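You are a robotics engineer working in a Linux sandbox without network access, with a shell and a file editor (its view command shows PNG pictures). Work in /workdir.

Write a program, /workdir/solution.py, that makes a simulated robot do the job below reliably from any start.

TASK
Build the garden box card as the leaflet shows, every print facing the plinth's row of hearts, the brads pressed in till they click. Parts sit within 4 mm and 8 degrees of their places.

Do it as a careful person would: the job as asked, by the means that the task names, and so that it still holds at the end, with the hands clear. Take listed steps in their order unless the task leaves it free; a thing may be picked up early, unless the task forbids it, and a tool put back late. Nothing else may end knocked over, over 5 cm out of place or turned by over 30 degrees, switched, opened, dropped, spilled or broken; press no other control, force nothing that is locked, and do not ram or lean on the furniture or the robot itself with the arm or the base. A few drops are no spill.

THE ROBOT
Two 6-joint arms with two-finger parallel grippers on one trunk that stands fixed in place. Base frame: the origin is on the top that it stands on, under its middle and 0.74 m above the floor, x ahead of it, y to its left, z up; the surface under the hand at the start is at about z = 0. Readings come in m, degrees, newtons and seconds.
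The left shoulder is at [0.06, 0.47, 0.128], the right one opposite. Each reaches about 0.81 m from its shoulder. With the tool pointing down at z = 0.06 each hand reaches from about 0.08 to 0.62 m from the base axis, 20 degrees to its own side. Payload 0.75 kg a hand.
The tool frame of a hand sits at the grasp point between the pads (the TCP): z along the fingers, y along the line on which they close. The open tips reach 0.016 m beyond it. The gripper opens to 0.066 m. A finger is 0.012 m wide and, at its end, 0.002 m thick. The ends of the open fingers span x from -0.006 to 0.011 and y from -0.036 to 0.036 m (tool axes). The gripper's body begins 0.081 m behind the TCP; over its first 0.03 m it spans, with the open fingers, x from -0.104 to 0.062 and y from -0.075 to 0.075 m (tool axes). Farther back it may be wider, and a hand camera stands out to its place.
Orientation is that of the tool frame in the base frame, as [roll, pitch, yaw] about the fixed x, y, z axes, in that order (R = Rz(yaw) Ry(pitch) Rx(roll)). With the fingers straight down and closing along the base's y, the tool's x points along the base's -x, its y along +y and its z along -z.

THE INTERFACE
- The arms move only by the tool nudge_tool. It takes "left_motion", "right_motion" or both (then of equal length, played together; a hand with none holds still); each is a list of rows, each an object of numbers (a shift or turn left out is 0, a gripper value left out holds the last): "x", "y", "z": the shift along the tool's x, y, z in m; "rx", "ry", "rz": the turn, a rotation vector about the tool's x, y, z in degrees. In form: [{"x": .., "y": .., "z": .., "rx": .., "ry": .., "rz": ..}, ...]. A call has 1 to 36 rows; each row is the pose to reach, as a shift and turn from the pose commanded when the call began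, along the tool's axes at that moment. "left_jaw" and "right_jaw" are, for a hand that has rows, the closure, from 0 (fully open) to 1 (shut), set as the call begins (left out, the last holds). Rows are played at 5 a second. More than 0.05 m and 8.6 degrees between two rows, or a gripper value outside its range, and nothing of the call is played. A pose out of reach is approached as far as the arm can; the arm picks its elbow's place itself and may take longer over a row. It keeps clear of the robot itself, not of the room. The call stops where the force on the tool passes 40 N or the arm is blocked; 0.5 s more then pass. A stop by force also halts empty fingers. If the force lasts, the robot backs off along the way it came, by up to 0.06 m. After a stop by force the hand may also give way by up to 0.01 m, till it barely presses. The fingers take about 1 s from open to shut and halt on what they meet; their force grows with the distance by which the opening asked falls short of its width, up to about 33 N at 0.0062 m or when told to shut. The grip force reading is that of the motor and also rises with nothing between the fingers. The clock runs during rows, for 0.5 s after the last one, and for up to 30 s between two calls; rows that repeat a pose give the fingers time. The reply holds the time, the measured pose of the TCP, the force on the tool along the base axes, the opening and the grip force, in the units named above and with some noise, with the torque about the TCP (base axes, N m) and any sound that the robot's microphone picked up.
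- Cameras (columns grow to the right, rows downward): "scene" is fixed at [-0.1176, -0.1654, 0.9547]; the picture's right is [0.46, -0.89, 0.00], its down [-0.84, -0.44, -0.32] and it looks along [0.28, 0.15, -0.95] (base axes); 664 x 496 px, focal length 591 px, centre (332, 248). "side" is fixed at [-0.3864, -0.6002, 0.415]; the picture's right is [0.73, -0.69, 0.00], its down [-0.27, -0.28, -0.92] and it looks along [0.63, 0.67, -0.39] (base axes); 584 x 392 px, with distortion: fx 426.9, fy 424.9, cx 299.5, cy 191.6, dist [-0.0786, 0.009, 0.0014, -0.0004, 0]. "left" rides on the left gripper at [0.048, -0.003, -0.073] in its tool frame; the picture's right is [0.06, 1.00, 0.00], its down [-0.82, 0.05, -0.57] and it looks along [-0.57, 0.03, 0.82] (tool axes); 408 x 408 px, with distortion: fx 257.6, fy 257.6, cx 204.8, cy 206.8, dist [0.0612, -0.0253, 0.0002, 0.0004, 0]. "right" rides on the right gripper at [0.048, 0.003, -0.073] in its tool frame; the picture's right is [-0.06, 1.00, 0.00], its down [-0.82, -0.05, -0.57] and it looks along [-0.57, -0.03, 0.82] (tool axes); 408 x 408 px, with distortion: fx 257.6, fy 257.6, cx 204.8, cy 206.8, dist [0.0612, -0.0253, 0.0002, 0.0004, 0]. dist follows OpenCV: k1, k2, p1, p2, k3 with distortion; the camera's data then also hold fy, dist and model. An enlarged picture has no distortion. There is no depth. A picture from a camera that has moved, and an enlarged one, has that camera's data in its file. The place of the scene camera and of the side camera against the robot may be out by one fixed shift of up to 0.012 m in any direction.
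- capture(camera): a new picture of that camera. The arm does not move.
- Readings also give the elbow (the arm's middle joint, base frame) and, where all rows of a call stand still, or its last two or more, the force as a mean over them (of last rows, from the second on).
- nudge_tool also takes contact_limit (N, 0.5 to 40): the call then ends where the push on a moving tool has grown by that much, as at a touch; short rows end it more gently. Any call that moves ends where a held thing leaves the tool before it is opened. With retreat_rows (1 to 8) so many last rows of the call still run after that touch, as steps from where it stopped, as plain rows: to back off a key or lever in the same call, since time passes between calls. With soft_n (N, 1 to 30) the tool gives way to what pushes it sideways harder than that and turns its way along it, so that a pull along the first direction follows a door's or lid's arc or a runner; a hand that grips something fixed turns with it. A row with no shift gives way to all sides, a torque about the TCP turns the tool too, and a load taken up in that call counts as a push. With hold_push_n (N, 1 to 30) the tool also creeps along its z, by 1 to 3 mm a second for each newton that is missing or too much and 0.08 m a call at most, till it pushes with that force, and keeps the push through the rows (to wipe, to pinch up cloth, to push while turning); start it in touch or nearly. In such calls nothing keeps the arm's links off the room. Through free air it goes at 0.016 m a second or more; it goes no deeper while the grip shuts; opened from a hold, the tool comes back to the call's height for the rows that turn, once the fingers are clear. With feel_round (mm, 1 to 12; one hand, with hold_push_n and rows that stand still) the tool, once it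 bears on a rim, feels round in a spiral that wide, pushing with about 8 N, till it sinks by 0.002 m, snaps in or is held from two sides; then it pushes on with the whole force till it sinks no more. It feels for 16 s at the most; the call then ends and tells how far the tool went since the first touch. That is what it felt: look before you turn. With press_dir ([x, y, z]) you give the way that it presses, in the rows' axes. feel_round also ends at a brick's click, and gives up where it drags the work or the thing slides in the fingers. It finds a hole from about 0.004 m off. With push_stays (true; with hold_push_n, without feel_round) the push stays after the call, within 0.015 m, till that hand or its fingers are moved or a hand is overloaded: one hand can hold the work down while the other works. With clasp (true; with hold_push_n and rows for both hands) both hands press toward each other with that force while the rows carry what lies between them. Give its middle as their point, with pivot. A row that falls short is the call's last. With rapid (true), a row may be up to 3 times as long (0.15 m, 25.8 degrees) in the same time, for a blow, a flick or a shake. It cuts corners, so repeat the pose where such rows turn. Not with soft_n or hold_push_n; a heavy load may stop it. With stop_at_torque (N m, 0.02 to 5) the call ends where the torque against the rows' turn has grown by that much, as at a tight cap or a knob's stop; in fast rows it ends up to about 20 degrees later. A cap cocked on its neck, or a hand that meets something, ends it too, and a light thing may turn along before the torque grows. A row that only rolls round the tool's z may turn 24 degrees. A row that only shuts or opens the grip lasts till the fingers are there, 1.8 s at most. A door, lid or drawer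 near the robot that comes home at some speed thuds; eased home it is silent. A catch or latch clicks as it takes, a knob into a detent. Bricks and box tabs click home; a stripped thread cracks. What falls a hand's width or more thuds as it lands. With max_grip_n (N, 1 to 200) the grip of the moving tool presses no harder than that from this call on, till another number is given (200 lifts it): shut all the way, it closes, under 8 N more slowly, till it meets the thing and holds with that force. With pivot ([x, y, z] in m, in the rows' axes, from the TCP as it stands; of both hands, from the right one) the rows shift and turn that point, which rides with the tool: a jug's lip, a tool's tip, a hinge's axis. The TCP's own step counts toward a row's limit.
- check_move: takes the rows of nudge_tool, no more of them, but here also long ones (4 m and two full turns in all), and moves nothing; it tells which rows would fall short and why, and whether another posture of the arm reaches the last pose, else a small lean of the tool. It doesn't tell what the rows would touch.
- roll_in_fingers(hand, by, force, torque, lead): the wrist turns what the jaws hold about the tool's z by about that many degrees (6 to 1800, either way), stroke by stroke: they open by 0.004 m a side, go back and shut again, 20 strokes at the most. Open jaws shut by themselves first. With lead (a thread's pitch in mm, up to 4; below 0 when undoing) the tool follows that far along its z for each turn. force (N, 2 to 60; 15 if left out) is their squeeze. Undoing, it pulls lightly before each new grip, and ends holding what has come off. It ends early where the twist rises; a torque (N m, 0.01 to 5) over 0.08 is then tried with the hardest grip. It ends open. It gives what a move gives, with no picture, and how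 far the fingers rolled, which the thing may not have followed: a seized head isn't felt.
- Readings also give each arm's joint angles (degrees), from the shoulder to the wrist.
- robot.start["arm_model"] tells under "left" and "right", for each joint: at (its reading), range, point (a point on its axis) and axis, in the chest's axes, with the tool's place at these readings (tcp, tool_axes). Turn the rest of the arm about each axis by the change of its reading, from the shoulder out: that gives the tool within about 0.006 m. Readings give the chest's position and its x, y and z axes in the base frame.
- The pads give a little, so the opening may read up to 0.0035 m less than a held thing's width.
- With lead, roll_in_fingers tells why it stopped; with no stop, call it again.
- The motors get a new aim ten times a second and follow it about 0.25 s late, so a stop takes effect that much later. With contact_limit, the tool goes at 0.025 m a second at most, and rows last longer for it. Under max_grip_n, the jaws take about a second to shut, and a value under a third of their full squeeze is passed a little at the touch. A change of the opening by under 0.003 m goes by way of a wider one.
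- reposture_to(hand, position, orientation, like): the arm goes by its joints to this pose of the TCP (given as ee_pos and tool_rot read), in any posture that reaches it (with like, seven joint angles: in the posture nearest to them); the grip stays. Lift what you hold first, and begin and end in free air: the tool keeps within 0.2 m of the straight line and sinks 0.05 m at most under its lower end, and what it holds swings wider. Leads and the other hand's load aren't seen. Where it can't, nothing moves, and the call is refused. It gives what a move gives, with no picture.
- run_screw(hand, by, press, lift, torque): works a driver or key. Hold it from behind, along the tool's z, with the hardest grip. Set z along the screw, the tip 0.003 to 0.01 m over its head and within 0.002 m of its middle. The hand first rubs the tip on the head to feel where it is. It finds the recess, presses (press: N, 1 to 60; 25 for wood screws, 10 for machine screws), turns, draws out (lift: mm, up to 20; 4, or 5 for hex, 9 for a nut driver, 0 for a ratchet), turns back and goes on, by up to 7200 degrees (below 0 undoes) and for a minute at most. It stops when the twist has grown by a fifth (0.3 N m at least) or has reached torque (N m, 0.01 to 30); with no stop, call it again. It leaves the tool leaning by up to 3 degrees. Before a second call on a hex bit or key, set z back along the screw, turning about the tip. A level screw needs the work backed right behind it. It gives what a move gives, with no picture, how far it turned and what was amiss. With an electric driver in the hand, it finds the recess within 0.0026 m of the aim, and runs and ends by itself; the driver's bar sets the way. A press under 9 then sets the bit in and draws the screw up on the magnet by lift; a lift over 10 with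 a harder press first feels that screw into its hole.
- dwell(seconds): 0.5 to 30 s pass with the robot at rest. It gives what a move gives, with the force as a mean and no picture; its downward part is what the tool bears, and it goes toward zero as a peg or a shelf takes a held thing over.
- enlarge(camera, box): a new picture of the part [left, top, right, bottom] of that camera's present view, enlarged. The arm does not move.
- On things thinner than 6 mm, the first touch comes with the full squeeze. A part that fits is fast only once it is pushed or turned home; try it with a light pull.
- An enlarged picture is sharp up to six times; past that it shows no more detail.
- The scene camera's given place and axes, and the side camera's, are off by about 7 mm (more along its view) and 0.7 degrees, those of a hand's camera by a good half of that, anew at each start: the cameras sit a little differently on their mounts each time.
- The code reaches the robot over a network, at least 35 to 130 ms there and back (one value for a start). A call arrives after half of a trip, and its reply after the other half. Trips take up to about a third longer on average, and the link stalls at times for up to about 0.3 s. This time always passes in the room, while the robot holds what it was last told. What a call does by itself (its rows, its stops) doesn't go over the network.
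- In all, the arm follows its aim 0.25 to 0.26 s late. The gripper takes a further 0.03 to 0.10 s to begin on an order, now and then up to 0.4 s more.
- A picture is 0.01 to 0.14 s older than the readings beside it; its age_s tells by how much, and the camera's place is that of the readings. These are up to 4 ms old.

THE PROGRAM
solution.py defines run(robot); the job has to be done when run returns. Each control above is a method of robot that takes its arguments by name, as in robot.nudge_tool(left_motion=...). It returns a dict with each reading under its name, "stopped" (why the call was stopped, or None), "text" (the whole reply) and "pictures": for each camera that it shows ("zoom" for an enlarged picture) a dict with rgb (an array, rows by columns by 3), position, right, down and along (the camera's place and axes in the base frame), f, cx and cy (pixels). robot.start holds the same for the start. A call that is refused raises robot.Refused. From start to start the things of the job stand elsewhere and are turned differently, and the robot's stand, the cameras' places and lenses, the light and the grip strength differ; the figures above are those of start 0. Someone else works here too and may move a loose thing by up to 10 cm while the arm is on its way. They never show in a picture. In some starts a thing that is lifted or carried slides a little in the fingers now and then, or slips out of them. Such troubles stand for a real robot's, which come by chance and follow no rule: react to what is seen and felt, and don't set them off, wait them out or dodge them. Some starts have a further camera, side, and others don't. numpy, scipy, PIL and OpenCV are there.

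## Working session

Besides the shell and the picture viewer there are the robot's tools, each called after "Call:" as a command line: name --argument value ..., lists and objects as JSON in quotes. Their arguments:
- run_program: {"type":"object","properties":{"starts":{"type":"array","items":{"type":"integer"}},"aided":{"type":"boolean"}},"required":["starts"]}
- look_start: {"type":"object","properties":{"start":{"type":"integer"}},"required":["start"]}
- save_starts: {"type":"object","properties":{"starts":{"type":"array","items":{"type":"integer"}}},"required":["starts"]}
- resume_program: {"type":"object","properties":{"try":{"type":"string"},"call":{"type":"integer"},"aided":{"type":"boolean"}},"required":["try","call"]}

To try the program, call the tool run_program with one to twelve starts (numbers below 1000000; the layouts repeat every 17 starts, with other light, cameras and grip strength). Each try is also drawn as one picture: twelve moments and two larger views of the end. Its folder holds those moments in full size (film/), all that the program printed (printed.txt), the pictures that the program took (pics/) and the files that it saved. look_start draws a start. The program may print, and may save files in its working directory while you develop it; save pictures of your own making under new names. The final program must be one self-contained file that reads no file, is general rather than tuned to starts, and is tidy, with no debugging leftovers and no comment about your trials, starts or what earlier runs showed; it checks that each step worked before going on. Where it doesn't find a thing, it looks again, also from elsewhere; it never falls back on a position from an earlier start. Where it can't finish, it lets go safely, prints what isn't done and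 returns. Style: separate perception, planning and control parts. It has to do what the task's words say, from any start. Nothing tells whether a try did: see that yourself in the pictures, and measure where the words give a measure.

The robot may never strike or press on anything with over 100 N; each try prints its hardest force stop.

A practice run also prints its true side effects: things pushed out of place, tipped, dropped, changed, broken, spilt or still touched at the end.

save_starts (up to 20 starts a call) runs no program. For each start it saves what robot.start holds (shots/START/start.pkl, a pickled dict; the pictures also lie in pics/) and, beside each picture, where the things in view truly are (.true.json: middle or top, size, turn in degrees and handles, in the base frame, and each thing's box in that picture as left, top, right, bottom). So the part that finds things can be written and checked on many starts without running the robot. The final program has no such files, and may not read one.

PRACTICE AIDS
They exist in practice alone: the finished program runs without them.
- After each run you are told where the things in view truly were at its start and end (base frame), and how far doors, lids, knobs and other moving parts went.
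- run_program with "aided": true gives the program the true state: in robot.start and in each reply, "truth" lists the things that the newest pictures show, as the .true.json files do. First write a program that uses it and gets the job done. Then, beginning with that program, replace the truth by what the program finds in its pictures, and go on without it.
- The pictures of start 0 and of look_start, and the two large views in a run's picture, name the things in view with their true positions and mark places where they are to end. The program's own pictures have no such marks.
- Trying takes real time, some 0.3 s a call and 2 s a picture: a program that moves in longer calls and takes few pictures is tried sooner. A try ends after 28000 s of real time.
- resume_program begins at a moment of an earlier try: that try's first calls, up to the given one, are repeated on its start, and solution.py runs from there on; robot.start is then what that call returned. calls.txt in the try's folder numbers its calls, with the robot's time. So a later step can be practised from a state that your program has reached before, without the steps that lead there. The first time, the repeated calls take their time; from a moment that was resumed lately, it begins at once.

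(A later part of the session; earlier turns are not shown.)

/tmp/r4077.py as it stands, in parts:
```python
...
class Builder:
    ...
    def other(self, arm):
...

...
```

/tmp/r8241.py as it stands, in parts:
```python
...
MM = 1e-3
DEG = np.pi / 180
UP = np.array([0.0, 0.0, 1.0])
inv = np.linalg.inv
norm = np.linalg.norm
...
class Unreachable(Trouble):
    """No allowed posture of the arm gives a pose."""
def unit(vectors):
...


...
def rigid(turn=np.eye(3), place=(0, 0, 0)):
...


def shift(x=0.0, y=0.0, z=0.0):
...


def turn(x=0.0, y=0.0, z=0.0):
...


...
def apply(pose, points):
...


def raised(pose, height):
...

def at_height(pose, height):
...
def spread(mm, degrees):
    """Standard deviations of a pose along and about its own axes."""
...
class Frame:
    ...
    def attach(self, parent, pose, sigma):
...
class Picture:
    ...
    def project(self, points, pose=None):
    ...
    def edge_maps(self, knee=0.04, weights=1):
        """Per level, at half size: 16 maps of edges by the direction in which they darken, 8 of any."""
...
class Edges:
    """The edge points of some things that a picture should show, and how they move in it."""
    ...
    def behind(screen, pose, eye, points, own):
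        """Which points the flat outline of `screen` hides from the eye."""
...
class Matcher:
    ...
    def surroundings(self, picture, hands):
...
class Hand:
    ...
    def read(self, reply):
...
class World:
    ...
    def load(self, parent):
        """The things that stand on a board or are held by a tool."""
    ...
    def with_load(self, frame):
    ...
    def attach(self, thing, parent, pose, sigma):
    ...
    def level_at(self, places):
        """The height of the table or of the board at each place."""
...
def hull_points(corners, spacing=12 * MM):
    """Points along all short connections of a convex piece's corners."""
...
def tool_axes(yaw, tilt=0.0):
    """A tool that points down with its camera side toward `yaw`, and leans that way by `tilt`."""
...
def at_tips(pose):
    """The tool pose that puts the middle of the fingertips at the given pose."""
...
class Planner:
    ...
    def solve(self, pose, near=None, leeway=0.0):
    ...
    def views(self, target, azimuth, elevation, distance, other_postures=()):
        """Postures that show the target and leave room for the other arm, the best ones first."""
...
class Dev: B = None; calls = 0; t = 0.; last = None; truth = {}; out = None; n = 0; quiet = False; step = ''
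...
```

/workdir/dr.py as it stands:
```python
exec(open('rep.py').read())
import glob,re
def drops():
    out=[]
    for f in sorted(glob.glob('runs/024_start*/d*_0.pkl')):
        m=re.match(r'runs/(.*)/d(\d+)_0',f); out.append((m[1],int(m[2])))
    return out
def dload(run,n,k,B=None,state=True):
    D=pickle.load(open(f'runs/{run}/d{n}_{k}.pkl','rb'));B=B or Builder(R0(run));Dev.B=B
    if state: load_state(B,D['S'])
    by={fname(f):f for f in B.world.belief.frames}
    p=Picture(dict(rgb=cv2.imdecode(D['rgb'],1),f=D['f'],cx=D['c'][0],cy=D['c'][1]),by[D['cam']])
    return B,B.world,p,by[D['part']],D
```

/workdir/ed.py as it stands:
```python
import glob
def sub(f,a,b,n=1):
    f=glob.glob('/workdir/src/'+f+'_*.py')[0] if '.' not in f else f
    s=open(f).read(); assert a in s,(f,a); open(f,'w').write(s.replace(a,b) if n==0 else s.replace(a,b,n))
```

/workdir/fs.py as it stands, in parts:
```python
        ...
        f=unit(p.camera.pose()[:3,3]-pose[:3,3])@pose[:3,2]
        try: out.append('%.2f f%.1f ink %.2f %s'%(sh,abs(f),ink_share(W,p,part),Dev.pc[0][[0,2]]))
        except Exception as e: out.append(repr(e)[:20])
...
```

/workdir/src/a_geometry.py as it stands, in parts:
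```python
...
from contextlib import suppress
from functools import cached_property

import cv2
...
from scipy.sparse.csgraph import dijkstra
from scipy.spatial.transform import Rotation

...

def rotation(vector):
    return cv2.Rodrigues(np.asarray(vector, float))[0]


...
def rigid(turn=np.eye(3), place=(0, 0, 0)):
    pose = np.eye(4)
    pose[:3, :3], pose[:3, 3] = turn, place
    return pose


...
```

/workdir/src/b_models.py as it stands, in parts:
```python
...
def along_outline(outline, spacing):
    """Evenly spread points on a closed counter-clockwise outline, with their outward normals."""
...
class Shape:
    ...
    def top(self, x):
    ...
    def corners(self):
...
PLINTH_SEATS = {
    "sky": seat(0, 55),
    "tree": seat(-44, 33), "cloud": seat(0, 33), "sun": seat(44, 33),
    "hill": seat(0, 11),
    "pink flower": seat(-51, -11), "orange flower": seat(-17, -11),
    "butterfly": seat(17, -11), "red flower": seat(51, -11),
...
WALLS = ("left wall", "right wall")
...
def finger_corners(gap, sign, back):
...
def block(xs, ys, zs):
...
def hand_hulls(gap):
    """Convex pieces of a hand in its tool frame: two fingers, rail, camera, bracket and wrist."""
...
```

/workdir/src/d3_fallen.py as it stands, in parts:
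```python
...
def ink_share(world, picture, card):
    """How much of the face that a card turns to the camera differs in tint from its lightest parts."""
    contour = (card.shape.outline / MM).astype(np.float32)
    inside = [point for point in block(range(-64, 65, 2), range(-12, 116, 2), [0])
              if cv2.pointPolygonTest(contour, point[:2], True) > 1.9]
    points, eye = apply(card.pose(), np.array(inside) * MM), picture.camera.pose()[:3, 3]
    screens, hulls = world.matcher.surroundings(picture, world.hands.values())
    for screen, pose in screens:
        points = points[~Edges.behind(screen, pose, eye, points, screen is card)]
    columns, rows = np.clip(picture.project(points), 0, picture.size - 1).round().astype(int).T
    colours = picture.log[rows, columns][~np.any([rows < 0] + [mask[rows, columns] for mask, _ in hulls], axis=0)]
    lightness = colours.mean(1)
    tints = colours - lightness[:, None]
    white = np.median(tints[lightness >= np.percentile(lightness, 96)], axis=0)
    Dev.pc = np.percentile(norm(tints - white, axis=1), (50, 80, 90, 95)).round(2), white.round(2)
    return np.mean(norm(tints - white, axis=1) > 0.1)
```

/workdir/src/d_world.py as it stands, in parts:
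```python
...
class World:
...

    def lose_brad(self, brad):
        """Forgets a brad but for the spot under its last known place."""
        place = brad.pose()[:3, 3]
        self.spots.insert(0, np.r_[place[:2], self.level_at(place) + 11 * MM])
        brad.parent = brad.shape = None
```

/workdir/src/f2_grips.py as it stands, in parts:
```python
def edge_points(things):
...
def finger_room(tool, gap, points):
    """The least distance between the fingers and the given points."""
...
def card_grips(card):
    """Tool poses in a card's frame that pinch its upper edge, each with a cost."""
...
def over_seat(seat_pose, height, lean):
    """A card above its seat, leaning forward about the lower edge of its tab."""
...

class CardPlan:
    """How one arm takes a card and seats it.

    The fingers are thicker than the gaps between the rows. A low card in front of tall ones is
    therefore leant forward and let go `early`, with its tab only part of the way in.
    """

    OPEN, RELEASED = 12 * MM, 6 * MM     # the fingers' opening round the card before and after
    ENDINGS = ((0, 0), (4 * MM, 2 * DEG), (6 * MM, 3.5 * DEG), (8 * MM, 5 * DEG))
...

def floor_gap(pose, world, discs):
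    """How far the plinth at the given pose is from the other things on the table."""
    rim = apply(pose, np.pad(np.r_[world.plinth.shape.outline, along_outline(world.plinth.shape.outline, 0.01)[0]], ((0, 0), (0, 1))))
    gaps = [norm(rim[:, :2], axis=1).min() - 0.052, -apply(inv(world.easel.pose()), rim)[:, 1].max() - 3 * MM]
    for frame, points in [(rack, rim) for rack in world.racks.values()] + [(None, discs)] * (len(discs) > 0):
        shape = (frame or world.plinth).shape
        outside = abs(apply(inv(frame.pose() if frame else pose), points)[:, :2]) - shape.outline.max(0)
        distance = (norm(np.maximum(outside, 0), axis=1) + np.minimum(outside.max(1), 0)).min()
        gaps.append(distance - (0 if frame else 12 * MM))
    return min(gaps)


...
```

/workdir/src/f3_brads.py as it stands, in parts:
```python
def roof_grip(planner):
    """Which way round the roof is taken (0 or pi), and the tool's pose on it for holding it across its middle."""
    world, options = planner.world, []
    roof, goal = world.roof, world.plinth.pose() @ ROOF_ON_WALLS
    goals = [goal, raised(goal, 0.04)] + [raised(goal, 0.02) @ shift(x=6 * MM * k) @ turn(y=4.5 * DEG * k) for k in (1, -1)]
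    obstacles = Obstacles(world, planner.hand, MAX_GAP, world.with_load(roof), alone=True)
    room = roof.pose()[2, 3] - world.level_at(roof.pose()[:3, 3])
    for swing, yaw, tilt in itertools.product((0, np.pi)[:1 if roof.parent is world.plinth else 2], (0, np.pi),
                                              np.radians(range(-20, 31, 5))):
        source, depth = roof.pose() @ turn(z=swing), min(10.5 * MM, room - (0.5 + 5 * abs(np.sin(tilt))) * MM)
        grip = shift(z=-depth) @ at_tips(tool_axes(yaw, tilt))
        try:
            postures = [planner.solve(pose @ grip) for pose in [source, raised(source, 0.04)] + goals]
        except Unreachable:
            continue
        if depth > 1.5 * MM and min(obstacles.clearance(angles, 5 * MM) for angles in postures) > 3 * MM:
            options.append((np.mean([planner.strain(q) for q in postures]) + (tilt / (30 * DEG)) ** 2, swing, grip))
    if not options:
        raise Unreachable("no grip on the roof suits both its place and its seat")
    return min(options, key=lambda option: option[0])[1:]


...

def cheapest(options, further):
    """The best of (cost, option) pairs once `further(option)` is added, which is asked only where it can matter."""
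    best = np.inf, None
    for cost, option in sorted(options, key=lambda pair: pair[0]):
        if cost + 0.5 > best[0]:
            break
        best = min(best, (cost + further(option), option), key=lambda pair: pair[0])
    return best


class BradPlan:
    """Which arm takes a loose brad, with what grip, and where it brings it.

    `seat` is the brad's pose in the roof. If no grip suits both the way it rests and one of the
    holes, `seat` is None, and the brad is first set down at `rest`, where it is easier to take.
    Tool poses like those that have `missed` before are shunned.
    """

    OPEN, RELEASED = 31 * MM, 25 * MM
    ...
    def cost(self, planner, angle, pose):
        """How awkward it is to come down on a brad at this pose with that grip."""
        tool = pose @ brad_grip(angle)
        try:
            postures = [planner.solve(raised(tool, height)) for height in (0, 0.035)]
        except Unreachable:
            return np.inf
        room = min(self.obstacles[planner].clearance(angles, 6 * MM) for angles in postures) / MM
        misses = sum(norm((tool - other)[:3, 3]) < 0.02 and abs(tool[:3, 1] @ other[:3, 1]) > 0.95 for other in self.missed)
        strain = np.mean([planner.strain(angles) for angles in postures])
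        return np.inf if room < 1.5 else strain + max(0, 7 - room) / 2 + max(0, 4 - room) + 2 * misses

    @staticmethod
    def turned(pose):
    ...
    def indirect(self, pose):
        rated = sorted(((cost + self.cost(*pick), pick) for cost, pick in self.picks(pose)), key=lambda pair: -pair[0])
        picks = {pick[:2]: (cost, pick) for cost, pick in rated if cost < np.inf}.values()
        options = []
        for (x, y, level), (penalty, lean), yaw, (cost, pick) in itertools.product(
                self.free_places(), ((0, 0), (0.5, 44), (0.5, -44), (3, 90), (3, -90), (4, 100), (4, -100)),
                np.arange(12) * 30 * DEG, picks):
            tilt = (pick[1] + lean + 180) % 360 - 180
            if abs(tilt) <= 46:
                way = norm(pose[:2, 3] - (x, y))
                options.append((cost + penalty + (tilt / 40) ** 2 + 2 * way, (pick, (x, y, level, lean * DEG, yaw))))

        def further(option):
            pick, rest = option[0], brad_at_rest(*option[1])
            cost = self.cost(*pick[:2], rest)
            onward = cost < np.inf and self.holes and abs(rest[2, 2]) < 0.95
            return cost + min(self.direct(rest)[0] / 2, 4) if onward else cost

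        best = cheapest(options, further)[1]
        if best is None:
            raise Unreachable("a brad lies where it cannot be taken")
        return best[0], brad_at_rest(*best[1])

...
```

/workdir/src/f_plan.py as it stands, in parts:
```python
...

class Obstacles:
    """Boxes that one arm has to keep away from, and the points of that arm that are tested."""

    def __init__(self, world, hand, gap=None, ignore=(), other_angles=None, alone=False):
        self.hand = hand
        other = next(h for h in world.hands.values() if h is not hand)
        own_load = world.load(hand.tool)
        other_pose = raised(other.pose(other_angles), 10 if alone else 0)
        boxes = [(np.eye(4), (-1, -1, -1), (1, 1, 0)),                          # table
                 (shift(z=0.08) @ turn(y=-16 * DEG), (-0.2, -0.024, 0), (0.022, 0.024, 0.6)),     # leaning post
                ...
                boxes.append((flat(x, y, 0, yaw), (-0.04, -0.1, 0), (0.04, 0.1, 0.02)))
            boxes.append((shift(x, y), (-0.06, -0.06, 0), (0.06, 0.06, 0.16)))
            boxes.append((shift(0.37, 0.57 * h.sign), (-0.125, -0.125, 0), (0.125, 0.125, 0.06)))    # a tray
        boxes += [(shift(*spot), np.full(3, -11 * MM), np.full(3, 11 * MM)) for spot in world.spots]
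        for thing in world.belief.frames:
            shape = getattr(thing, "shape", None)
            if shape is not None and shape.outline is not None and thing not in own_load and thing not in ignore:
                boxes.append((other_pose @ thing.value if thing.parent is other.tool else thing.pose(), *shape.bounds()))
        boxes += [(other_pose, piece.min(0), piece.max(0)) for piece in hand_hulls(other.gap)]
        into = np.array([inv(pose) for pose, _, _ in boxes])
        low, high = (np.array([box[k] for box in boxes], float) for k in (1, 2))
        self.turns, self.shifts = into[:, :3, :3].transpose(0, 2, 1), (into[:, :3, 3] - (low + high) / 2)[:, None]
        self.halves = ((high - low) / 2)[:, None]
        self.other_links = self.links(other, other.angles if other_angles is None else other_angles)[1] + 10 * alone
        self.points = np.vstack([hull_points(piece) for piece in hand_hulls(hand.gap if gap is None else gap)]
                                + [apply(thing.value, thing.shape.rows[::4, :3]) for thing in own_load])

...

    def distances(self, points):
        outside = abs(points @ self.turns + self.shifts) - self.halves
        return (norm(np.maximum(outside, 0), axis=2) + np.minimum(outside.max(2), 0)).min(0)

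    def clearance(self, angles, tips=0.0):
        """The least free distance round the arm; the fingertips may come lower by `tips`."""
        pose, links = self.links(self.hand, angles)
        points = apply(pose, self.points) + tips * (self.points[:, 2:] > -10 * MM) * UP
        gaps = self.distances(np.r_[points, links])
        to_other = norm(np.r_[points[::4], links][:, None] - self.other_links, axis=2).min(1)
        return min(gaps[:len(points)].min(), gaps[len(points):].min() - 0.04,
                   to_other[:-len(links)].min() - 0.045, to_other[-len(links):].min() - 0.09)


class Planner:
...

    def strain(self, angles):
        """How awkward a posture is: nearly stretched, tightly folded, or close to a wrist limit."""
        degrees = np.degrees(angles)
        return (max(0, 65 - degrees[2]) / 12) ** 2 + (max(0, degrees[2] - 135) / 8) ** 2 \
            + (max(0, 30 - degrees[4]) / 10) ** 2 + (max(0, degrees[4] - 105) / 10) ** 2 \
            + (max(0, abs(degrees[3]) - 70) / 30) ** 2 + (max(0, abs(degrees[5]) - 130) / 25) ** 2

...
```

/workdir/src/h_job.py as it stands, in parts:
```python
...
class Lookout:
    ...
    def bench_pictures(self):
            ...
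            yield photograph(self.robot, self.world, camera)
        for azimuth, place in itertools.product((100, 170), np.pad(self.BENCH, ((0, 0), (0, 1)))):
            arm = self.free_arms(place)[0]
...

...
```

```bash
cd /workdir && cat > /tmp/e5.py <<'EOF'
s=open('/workdir/src/d3_fallen.py').read()
a=s.index('    columns, rows = np.clip(picture.project(points)')
s=s[:a]+'''    columns, rows = np.clip(picture.project(points), 0, picture.size - 1).round().astype(int).T
    free = ~np.any([rows < 0] + [mask[rows, columns] for mask, _ in hulls], axis=0)
    colours, points = picture.log[rows, columns][free], points[free]
    pairs = cKDTree(points).query_pairs(6.1 * MM, output_type="ndarray")
    steps = colours[pairs[:, 0]] - colours[pairs[:, 1]]
    tint = norm(steps - steps.mean(1, keepdims=True), axis=1)
    Dev.pc = np.percentile(tint, (90, 97)).round(2), np.percentile(norm(steps, axis=1), (80,)).round(2)
    return np.mean(tint)
'''
open('/workdir/src/d3_fallen.py','w').write(s)
from ed import sub
sub('a','from scipy.spatial.transform','from scipy.spatial import cKDTree\nfrom scipy.spatial.transform')
sub('/workdir/fs.py',"'%.2f f%.1f ink %.2f %s'%(sh,abs(f),ink_share(W,p,part),Dev.pc[0][[0,2]])","'f%.1f %.3f %s%s'%(abs(f),ink_share(W,p,part),*Dev.pc)")
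EOF
PYTHONPATH=. python3 /tmp/e5.py; export OMP_NUM_THREADS=1 OPENBLAS_NUM_THREADS=1; (python3 fs.py a 0 1 2 3 4 8 9 13 14 > /tmp/fa.txt 2>&1 & python3 fs.py b 15 16 17 18 21 23 26 27 > /tmp/fb.txt 2>&1; wait); cat /tmp/fa.txt /tmp/fb.txt | sed 's/err.*//' | paste - -
```

```text
0 sky 	     f1.0 0.006 [0.01 0.03][0.03] | f1.0 0.002 [0.   0.01][0.02] | f0.9 0.004 [0.01 0.02][0.02]
1 sky 	     f0.8 0.025 [0.06 0.11][0.08] | f0.8 0.026 [0.05 0.12][0.08] | f0.9 0.026 [0.05 0.12][0.08]
2 tree 	     f0.9 0.004 [0.01 0.01][0.04] | f0.9 0.004 [0.01 0.01][0.02] | f0.9 0.004 [0.01 0.01][0.03]
3 tree 	     f0.7 0.147 [0.4  0.51][0.38] | f0.9 0.147 [0.45 0.64][0.39] | f1.0 0.139 [0.5  0.75][0.35]
4 cloud 	     f0.9 0.005 [0.01 0.01][0.07] | f1.0 0.003 [0.01 0.01][0.02] | f1.0 0.004 [0.01 0.01][0.03]
8 red flower 	     f0.9 0.167 [0.4  0.57][0.61] | f1.0 0.167 [0.42 0.58][0.64] | f1.0 0.175 [0.45 0.61][0.65]
9 meadow 	     f0.3 0.088 [0.2  0.28][0.28] | f0.2 0.078 [0.18 0.23][0.26] | f0.1 0.012 [0.02 0.03][0.17]
13 banner 	     f0.9 0.004 [0.01 0.01][0.03] | f1.0 0.004 [0.01 0.01][0.04] | f1.0 0.004 [0.01 0.01][0.04]
14 sky 	     f0.5 0.005 [0.01 0.01][0.04] | f0.6 0.005 [0.01 0.01][0.04] | f0.8 0.006 [0.01 0.02][0.04]
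15 butterfly 	     f1.0 0.007 [0.01 0.02][0.02] | f0.9 0.005 [0.01 0.01][0.03] | f0.8 0.007 [0.01 0.02][0.03]
16 red flower 	     f0.9 0.006 [0.02 0.02][0.02] | f1.0 0.004 [0.01 0.01][0.03] | f1.0 0.004 [0.01 0.01][0.02]
17 meadow 	     f0.4 0.102 [0.25 0.32][0.37] | f0.2 0.086 [0.19 0.25][0.35] | f0.1 0.017 [0.04 0.06][0.17]
18 cloud 	     f0.4 0.021 [0.06 0.11][0.18] | f0.3 0.017 [0.04 0.06][0.23] | f0.0 0.008 [0.02 0.03][0.34]
21 banner 	     f0.9 0.023 [0.07 0.1 ][0.3] | f1.0 0.026 [0.08 0.11][0.3] | f1.0 0.028 [0.08 0.12][0.33]
23 sky 	     f0.8 0.027 [0.06 0.1 ][0.06] | f0.8 0.024 [0.05 0.09][0.05] | f0.9 0.027 [0.06 0.11][0.06]
26 meadow 	     f0.4 0.095 [0.25 0.33][0.38] | f0.2 0.093 [0.21 0.31][0.38] | f0.1 0.016 [0.04 0.05][0.25]
27 left wall 	     f0.9 0.084 [0.3  0.45][0.25] | f0.9 0.076 [0.25 0.44][0.22] | f0.9 0.074 [0.25 0.43][0.2]
```

```bash
cd /workdir && cp -r src /tmp/src_before_rescue && cat > src/d3_fallen.py <<'EOF'
class FallenSearch:
    """Looks for a flat part that has fallen and may rest in any attitude, in several pictures at once."""

    # Rounds of refining: level of the edge maps, step in mm, and how many poses are kept.
    ROUNDS = ((2, 5, 400), (2, 4, 250), (1, 3, 160), (1, 3, 100), (1, 2, 60), (1, 2, 40), (0, 1.5, 30), (0, 1, 20),
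              (0, 1, 20), (0, 0.5, 1))

    def __init__(self, world, part):
        self.world, self.part, self.views = world, part, []
        self.random = np.random.default_rng(0)
        self.middle = part.shape.corners().mean(0)
        self.place = apply(part.pose(), self.middle) * (1, 1, 0)
        points, normals = along_outline(part.shape.outline, 1 * MM)
        pick = self.random.permutation(np.linspace(0, len(points) - 1, 64).astype(int))
        self.points, self.tangents = (in_space(vectors[pick]).astype(np.float32)
                                      for vectors in (points - self.middle[:2], normals[:, ::-1] * (1, -1)))

    def add(self, picture):
        """Keeps those edges of a picture that stand out and that no known thing explains."""
        screens, hulls = self.world.matcher.surroundings(picture, self.world.hands.values())
        weights = np.ones(picture.size[::-1])
        for pixel in Edges(picture, [thing for thing, _ in screens if thing is not self.part], screens, hulls).pixels:
            cv2.circle(weights, pixel.round().astype(int), 3, 0.3, -1)
        for mask, _ in hulls:
            weights[mask] = 0
        maps = [np.array([m - 0.8 * cv2.blur(m, (25, 25)) for m in (level[:16] + np.r_[level[16:], level[16:]]) / 2])
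                for level in picture.edge_maps(0.1, weights)]
        lens = np.c_[np.eye(3, 2) * picture.focal, np.r_[picture.centre + 1, 2]]
        self.views.append(((lens @ inv(picture.camera.pose())[:3]).astype(np.float32), maps))

    def scores(self, poses, level, count=64):
        """How well the outline lies on edges at each pose; those count most that all darken the same way."""
        total = 0
        for camera, maps in self.views:
            seen = (camera @ poses.astype(np.float32)).transpose(1, 0, 2)
            x, y, depth = seen[..., :3] @ self.points[:count].T + seen[..., 3:]
            dx, dy, dz = seen[..., :3] @ self.tangents[:count].T
            u, v = x / depth, y / depth
            bins = (np.arctan2(dy - v * dz, dx - u * dz) * (8 / np.pi) + 12.5).astype(np.int32)
            rows, columns = (w.clip(0, size - 1).astype(np.int32) for w, size in zip((v, u), maps[level].shape[1:]))
            total += np.maximum(*(maps[level][(bins + side) & 15, rows, columns].mean(1) for side in (0, 8)))
        return total

    def guesses(self, count, radius):
        """Random poses of the part's middle at rest: lying, propped up, on edge or anyhow."""
        random = self.random
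        tilts = np.choose(random.choice(4, count, p=(0.2, 0.5, 0.15, 0.15)),
                          [0, random.normal(0, 18 * DEG, count), np.pi / 2, random.uniform(0, np.pi / 2, count)])
        yaws, spins = random.uniform(0, 2 * np.pi, (2, count))
        turns = Rotation.from_euler("ZXZ", np.c_[yaws, tilts + np.pi * random.integers(0, 2, count), spins]).as_matrix()
        places = self.place + in_space(random.normal(0, radius, (count, 2)))
        points = self.points[:20] @ turns.transpose(0, 2, 1) + places[:, None]
        places[:, 2] = (self.world.level_at(points) - points[..., 2]).max(1) + 1 * MM
        return rigid(turns, places)

    def best(self):
        """The pose that explains the pictures best. With more pictures it is sought farther off."""
        batches = (self.guesses(10000, 0.025 + 0.007 * len(self.views)) for _ in range(50))
        poses = np.concatenate([batch[np.argsort(-self.scores(batch, 2, 28))[:12]] for batch in batches])
        for level, step, keep in self.ROUNDS:
            twists = self.random.normal(size=(30000, 6)) * spread(step, 2 * step) * self.random.uniform(0, 1.5, (30000, 1))
            moves = rigid(Rotation.from_rotvec(twists[:, 3:]).as_matrix(), twists[:, :3])
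            moves[:len(poses)] = np.eye(4)
            tried = moves[:len(moves) // len(poses) * len(poses)].reshape(-1, len(poses), 4, 4)
            tried = poses @ tried
            scores = self.scores(tried.reshape(-1, 4, 4), level).reshape(-1, len(poses))
            order = np.argsort(-scores.max(0))[:keep]
            poses = tried[scores.argmax(0)[order], order]
        return poses[0] @ shift(*-self.middle)


def shows_print(world, picture, card):
    """Whether a card turns its print to the camera: the tint of its plain back hardly changes from spot to spot."""
    contour = (card.shape.outline / MM).astype(np.float32)
    inside = [point for point in block(range(-64, 65, 2), range(-12, 116, 2), [0])
              if cv2.pointPolygonTest(contour, point[:2], True) > 1.9]
    points, eye = apply(card.pose(), np.array(inside) * MM), picture.camera.pose()[:3, 3]
    screens, hulls = world.matcher.surroundings(picture, world.hands.values())
    columns, rows = np.clip(picture.project(points), 0, picture.size - 1).round().astype(int).T
    hidden = np.any([Edges.behind(screen, pose, eye, points, screen is card) for screen, pose in screens]
                    + [mask[rows, columns] for mask, _ in hulls], axis=0)
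    colours = cv2.GaussianBlur(picture.log, (0, 0), 0.4 * MM * picture.focal / norm(eye - points[0]))[rows, columns][~hidden]
    first, second = cKDTree(points[~hidden]).query_pairs(6.1 * MM, output_type="ndarray").T
    steps = colours[first] - colours[second]
    return norm(steps - steps.mean(1, keepdims=True), axis=1).mean() > 0.012
EOF
cat > src/f4_rescue.py <<'EOF'
class Pinch(NamedTuple):
    """A way of holding a card: the tool's pose on it, the width between the fingers, and their opening before."""

    grip: np.ndarray
    width: float = 2 * MM
    opening: float = 16 * MM
    plan: CardPlan = None        # if the card can be seated from this grip


def pinch_cost(card, point):
    """A card that is to be passed on is best held near its middle, but away from the middle of its top."""
    return (norm(point - card.corners().mean(0)) / 0.07) ** 2 + max(0, 0.05 - norm(point - (0, card.top(0), 0))) / 0.01


def face_pinches(card):
    """Pinches of a card's two faces, from any side of its outline, each with a cost."""
    points, normals = map(in_space, along_outline(card.outline, 9 * MM))
    for (point, normal), swing, side, depth in itertools.product(zip(points, normals), (0, 30, -30), (1, -1), (12, 7)):
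        inward = rotation(UP * swing * DEG) @ -normal
        tips = rigid(np.c_[np.cross(side * UP, inward), side * UP, inward], point + depth * MM * inward)
        yield pinch_cost(card, point) + (swing / 45) ** 2 + (12 - depth) / 4, Pinch(at_tips(tips))


def edge_pinches(card):
    """Pinches of two opposite edges from one of the faces, for a card that lies flat; each with a cost.

    The fingertips go just beyond the far face, or farther where the card does not rest on anything.
    """
    points = along_outline(card.outline, 0.5 * MM)[0]
    for axis, place in itertools.product((0, 1), np.arange(-64, 117, 4) * MM):
        off = points[:, 1 - axis] - place
        spans = [points[near, axis] for near in (abs(off) < 8 * MM, abs(off - 2 * MM) < 1 * MM, abs(off + 2 * MM) < 1 * MM)]
        if all(map(len, spans)) and np.ptp(spans[0]) < min(56 * MM, *(np.ptp(span) + 0.8 * MM for span in spans)):
            width, middle = np.ptp(spans[0]), np.roll([(spans[0].min() + spans[0].max()) / 2, place], axis)
            for face, yaw, tilt, depth in itertools.product((0, np.pi), (0, np.pi), (0, 15, -15), (2, 6)):
                tips = shift(*middle) @ turn(x=face) @ shift(z=(5 * abs(np.sin(tilt * DEG)) - depth) * MM) \
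                    @ tool_axes(yaw + (1 - axis) * np.pi / 2, tilt * DEG)
                yield 1 + pinch_cost(card, np.r_[middle, 0]) + abs(tilt) / 8 + (6 - depth) / 4, \
                    Pinch(at_tips(tips), width, width + 10 * MM)


def all_pinches(planner, card, *others):
    """The pinches from which an arm can seat a card, and, at a higher cost, those of the other kinds."""
    return [(cost, Pinch(plan.grip, plan=plan)) for cost, plan in seatings(planner, card)] \
        + [(cost + 20, pinch) for kind in others for cost, pinch in kind(card.shape)]


def fallen_pinch(planners, card, missed):
    """Which arm picks a fallen card up, and with what pinch."""
    @cache
    def obstacles(planner, opening):
        return Obstacles(planner.world, planner.hand, opening, [card], alone=True)

    def further(option):
        planner, pinch = option
        tool = card.pose() @ pinch.grip
        postures = planner.postures([tool, tool @ shift(z=-0.03), raised(tool, 0.04)]) if tool[2, 2] < -0.5 else []
        tips = 7 * MM if pinch.width > 2 * MM else 2 * MM
        room = min((obstacles(planner, pinch.opening).clearance(angles, tips) for angles in postures), default=0) / MM
        return np.inf if room < 3.5 else planner.mean_strain(postures) + max(0, 6 - room) / 2 + 2 * misses(tool, missed)

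    best = cheapest([(cost, (planner, pinch)) for planner in planners
                     for cost, pinch in all_pinches(planner, card, face_pinches, edge_pinches)], further)[1]
    if best is None:
        raise Unreachable("the " + card.name + " lies where it cannot be taken")
    return best[0].hand.side, best[1]


class HandOver:
    """Where one arm holds a card out (`posture`), and the `pinch` with which the other one takes it."""

    PLACES = ((0.22, 0.02, 0.26), (0.17, 0.02, 0.31), (0.27, 0.02, 0.33))

    def __init__(self, giver, taker, card):
        self.giver, self.taker, self.card, self.postures = giver, taker, card, {}
        self.giving_hand = Boxes([(inv(card.value), piece.min(0), piece.max(0))
                                  for wider in (0, 10 * MM) for piece in hand_slices(giver.hand.gap + wider)])
        self.taking_hand = np.vstack([hull_points(piece, 6 * MM) for piece in hand_hulls(Pinch._field_defaults["opening"])])
        self.pinch = cheapest(all_pinches(taker, card, face_pinches), self.cost)[1]
        if self.pinch is None:
            raise Unreachable("the " + card.name + " cannot be passed from hand to hand")
        self.posture = self.postures[id(self.pinch)]

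    def cost(self, pinch):
        room = min(self.giving_hand.distances(apply(pinch.grip @ shift(z=-back), self.taking_hand)).min()
                   for back in (0, 0.02, 0.04)) / MM
        if room < 5:
            return np.inf
        cost, postures = cheapest(self.meetings(pinch.grip), lambda postures: self.crowding(pinch, *postures))
        self.postures[id(pinch)] = postures and postures[0]
        return cost + max(0, 11 - room) / 2

    def meetings(self, grip):
        """Postures of both arms with the hands pointing down toward each other, each pair with a cost."""
        giving, taking = inv(self.card.value)[:3, 2], grip[:3, 2]
        up, left = -unit(giving + taking), unit(taking - giving) * self.giver.hand.sign
        into = inv(rigid(np.c_[np.cross(left, up), left, up], (inv(self.card.value) + grip)[:3, 3] / 2))
        for place, roll, pitch, yaw in itertools.product(self.PLACES, (0, 20, -20), (0, -25), (0, 30, -30)):
            pose = shift(*place) @ turn(z=yaw * DEG) @ turn(y=pitch * DEG) @ turn(x=roll * DEG) @ into
            postures = self.giver.postures([pose @ inv(self.card.value) @ shift(z=-back) for back in (0, 0.04)]) \
                + self.taker.postures([pose @ grip @ shift(z=-back) for back in (0, 0.04)])
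            if len(postures) == 4:
                yield 2 * self.giver.mean_strain(postures) + (abs(roll) + abs(pitch) + abs(yaw)) / 100, postures[::2]

    def crowding(self, pinch, giving, taking):
        world = self.giver.world
        room = min(Obstacles(world, self.giver.hand, alone=True).clearance(giving) - 15 * MM,
                   Obstacles(world, self.taker.hand, pinch.opening, [self.card], giving).clearance(taking))
        return 0 if room > 4 * MM else np.inf
EOF
cat > /tmp/e6.py <<'EOF'
from ed import sub
sub('a','from functools import cached_property\n','from functools import cache, cached_property\nfrom typing import NamedTuple\n')
sub('a','''    pose = np.eye(4)
    pose[:3, :3], pose[:3, 3] = turn, place
    return pose
''','''    pose = np.zeros(turn.shape[:-2] + (4, 4))
    pose[..., :3, :3], pose[..., :3, 3], pose[..., 3, 3] = turn, place, 1
    return pose
''')
sub('a','''def rotation(vector):''','''def in_space(points):
    """Points of a plane, with a z of zero added."""
    return np.pad(points, ((0, 0), (0, 1)))


def rotation(vector):''')
sub('h','np.pad(self.BENCH, ((0, 0), (0, 1)))','in_space(self.BENCH)')
sub('f2','np.pad(np.r_[world.plinth.shape.outline, along_outline(world.plinth.shape.outline, 0.01)[0]], ((0, 0), (0, 1)))','in_space(np.r_[world.plinth.shape.outline, along_outline(world.plinth.shape.outline, 0.01)[0]])')
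s=open('/workdir/src/b_models.py').read()
s+='''

def hand_slices(gap):
    """The same with each finger in short pieces, so that their boxes fit it closely."""
    cuts = (0, 12, 26, 42, 62, 86)
    return [np.r_[finger_corners(gap, sign, a), finger_corners(gap, sign, b)] * MM
            for sign in (1, -1) for a, b in zip(cuts, cuts[1:])] + hand_hulls(gap)[2:]
'''
open('/workdir/src/b_models.py','w').write(s)
# Boxes
sub('f','''class Obstacles:
    """Boxes that''','''class Boxes:
    """Boxes, each given as a pose with the lowest and the highest corner in it."""

    def __init__(self, boxes):
        into = np.array([inv(pose) for pose, _, _ in boxes])
        low, high = (np.array([box[k] for box in boxes], float) for k in (1, 2))
        self.turns, self.shifts = into[:, :3, :3].transpose(0, 2, 1), (into[:, :3, 3] - (low + high) / 2)[:, None]
        self.halves = ((high - low) / 2)[:, None]

    def distances(self, points):
        outside = abs(points @ self.turns + self.shifts) - self.halves
        return (norm(np.maximum(outside, 0), axis=2) + np.minimum(outside.max(2), 0)).min(0)


class Obstacles(Boxes):
    """Boxes that''')
sub('f','''        boxes += [(other_pose, piece.min(0), piece.max(0)) for piece in hand_hulls(other.gap)]
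        into = np.array([inv(pose) for pose, _, _ in boxes])
        low, high = (np.array([box[k] for box in boxes], float) for k in (1, 2))
        self.turns, self.shifts = into[:, :3, :3].transpose(0, 2, 1), (into[:, :3, 3] - (low + high) / 2)[:, None]
        self.halves = ((high - low) / 2)[:, None]
''','''        super().__init__(boxes + [(other_pose, piece.min(0), piece.max(0)) for piece in hand_slices(other.gap)])
''')
sub('f','''    def distances(self, points):
        outside = abs(points @ self.turns + self.shifts) - self.halves
        return (norm(np.maximum(outside, 0), axis=2) + np.minimum(outside.max(2), 0)).min(0)

    def clearance(''','''    def clearance(''')
sub('f','''    def strain(self, angles):''','''    def postures(self, poses):
        """The postures for all of the poses, or none if one of them cannot be reached."""
        try:
            return [self.solve(pose) for pose in poses]
        except Unreachable:
            return []

    def mean_strain(self, postures):
        return np.mean([self.strain(angles) for angles in postures])

    def strain(self, angles):''')
# cheapest + misses moved to f
s=open('/workdir/src/f3_brads.py').read()
a=s.index('def cheapest('); b=s.index('class BradPlan')
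s=s[:a]+s[b:]
s=s.replace('''        try:
            postures = [planner.solve(raised(tool, height)) for height in (0, 0.035)]
        except Unreachable:
            return np.inf
        room = min(self.obstacles[planner].clearance(angles, 6 * MM) for angles in postures) / MM
        misses = sum(norm((tool - other)[:3, 3]) < 0.02 and abs(tool[:3, 1] @ other[:3, 1]) > 0.95 for other in self.missed)
        strain = np.mean([planner.strain(angles) for angles in postures])
        return np.inf if room < 1.5 else strain + max(0, 7 - room) / 2 + max(0, 4 - room) + 2 * misses
''','''        postures = planner.postures([tool, raised(tool, 0.035)])
        room = min((self.obstacles[planner].clearance(angles, 6 * MM) for angles in postures), default=0) / MM
        if room < 1.5:
            return np.inf
        return planner.mean_strain(postures) + max(0, 7 - room) / 2 + max(0, 4 - room) + 2 * misses(tool, self.missed)
''')
s=s.replace('''room - (0.5 + 5 * abs(np.sin(tilt))) * MM)''','''room + (0.5 - 5 * abs(np.sin(tilt))) * MM)''')
s=s.replace('''        try:
            postures = [planner.solve(pose @ grip) for pose in [source, raised(source, 0.04)] + goals]
        except Unreachable:
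            continue
        if depth > 1.5 * MM and min(obstacles.clearance(angles, 5 * MM) for angles in postures) > 3 * MM:
            options.append((np.mean([planner.strain(q) for q in postures]) + (tilt / (30 * DEG)) ** 2, swing, grip))
''','''        postures = planner.postures([pose @ grip for pose in [source, raised(source, 0.04)] + goals])
        if postures and depth > 1.5 * MM and min(obstacles.clearance(angles, 5 * MM) for angles in postures) > 3 * MM:
            options.append((planner.mean_strain(postures) + (tilt / (30 * DEG)) ** 2, swing, grip))
''')
open('/workdir/src/f3_brads.py','w').write(s)
s=open('/workdir/src/f2_grips.py').read()
s='''def cheapest(options, further, least=0.5):
    """The best of (cost, option) pairs once `further(option)` is added, which seldom is under `least`."""
    best = np.inf, None
    for cost, option in sorted(options, key=lambda pair: pair[0]):
        if cost + least > best[0]:
            break
        best = min(best, (cost + further(option), option), key=lambda pair: pair[0])
    return best


def misses(tool, missed):
    """How often the fingers have come up empty from a tool pose like this one."""
    return sum(norm((tool - other)[:3, 3]) < 0.02 and abs(tool[:3, 1] @ other[:3, 1]) > 0.95 for other in missed)

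'''+s
a=s.index('class CardPlan:'); b=s.index('def floor_gap(')
s=s[:a]+'''class CardPlan(NamedTuple):
    """How one arm holds a card and seats it.

    The fingers are thicker than the gaps between the rows. A low card in front of tall ones is
    therefore leant forward and let go `early`, with its tab only part of the way in.
    """

    grip: np.ndarray
    seat: np.ndarray
    early: float
    lean: float

    OPEN, RELEASED = 12 * MM, 6 * MM     # the fingers' opening round the card before and after
    ENDINGS = ((0, 0), (4 * MM, 2 * DEG), (6 * MM, 3.5 * DEG), (8 * MM, 5 * DEG))


def seatings(planner, card):
    """The plans by which an arm can seat a card, each with a cost."""
    world, plinth = planner.world, planner.world.plinth.pose()
    seats = [PLINTH_SEATS[card.name] @ turn(y=swing) for swing in (0, np.pi)[:1 + (card.name in WALLS)]]
    built = edge_points(thing for thing in world.load(world.plinth) if thing is not card)
    obstacles = Obstacles(world, planner.hand, CardPlan.OPEN, [card] + world.with_load(world.plinth), alone=True)
    for (cost, grip), seat_pose in itertools.product(card_grips(card.shape), seats):
        postures = planner.postures([raised(plinth @ seat_pose @ grip, height) for height in (0, 0.04)])
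        if postures and obstacles.clearance(postures[0]) > 5 * MM:
            rooms = [finger_room(plinth @ over_seat(seat_pose, *ending) @ grip, CardPlan.RELEASED, built)
                     for ending in CardPlan.ENDINGS]
            price, ending = min((ending[0] / MM + 3 * max(0, 2 - room / MM), ending)
                                for ending, room in zip(CardPlan.ENDINGS, rooms))
            yield cost + price + planner.mean_strain(postures) / 2, CardPlan(grip, seat_pose, *ending)


def card_plan(planner, card):
    """The best plan for a card that stands in a slot."""
    world = planner.world
    left_behind = edge_points(thing for thing in world.load(card.parent) if thing is not card)
    obstacles = Obstacles(world, planner.hand, CardPlan.OPEN, world.with_load(card.parent), alone=True)

    def further(plan):
        source = card.pose() @ plan.grip
        postures = planner.postures([source, raised(source, 0.03)])
        if min(map(obstacles.clearance, postures), default=0) < 5 * MM:
            return np.inf
        return planner.mean_strain(postures) / 2 + max(0, 4 - finger_room(source, CardPlan.OPEN, left_behind) / MM) ** 2

    best = cheapest(seatings(planner, card), further, 0)[1]
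    if best is None:
        raise Unreachable("no grip on the " + card.name + " suits both its place and its seat")
    return best


'''+s[b:]
open('/workdir/src/f2_grips.py','w').write(s)
# world
sub('d','''    def lose_brad(self, brad):''','''    def lose(self, part):
        """Notes that a part is gone. A flat one is put out of sight, under its last known place."""
        if part in self.brads:
            self.lose_brad(part)
        else:
            self.attach(part, None, at_height(part.pose(), -1), spread(0, 0))

    def lose_brad(self, brad):''')
EOF
PYTHONPATH=. python3 /tmp/e6.py
```

```text
(no output)
```

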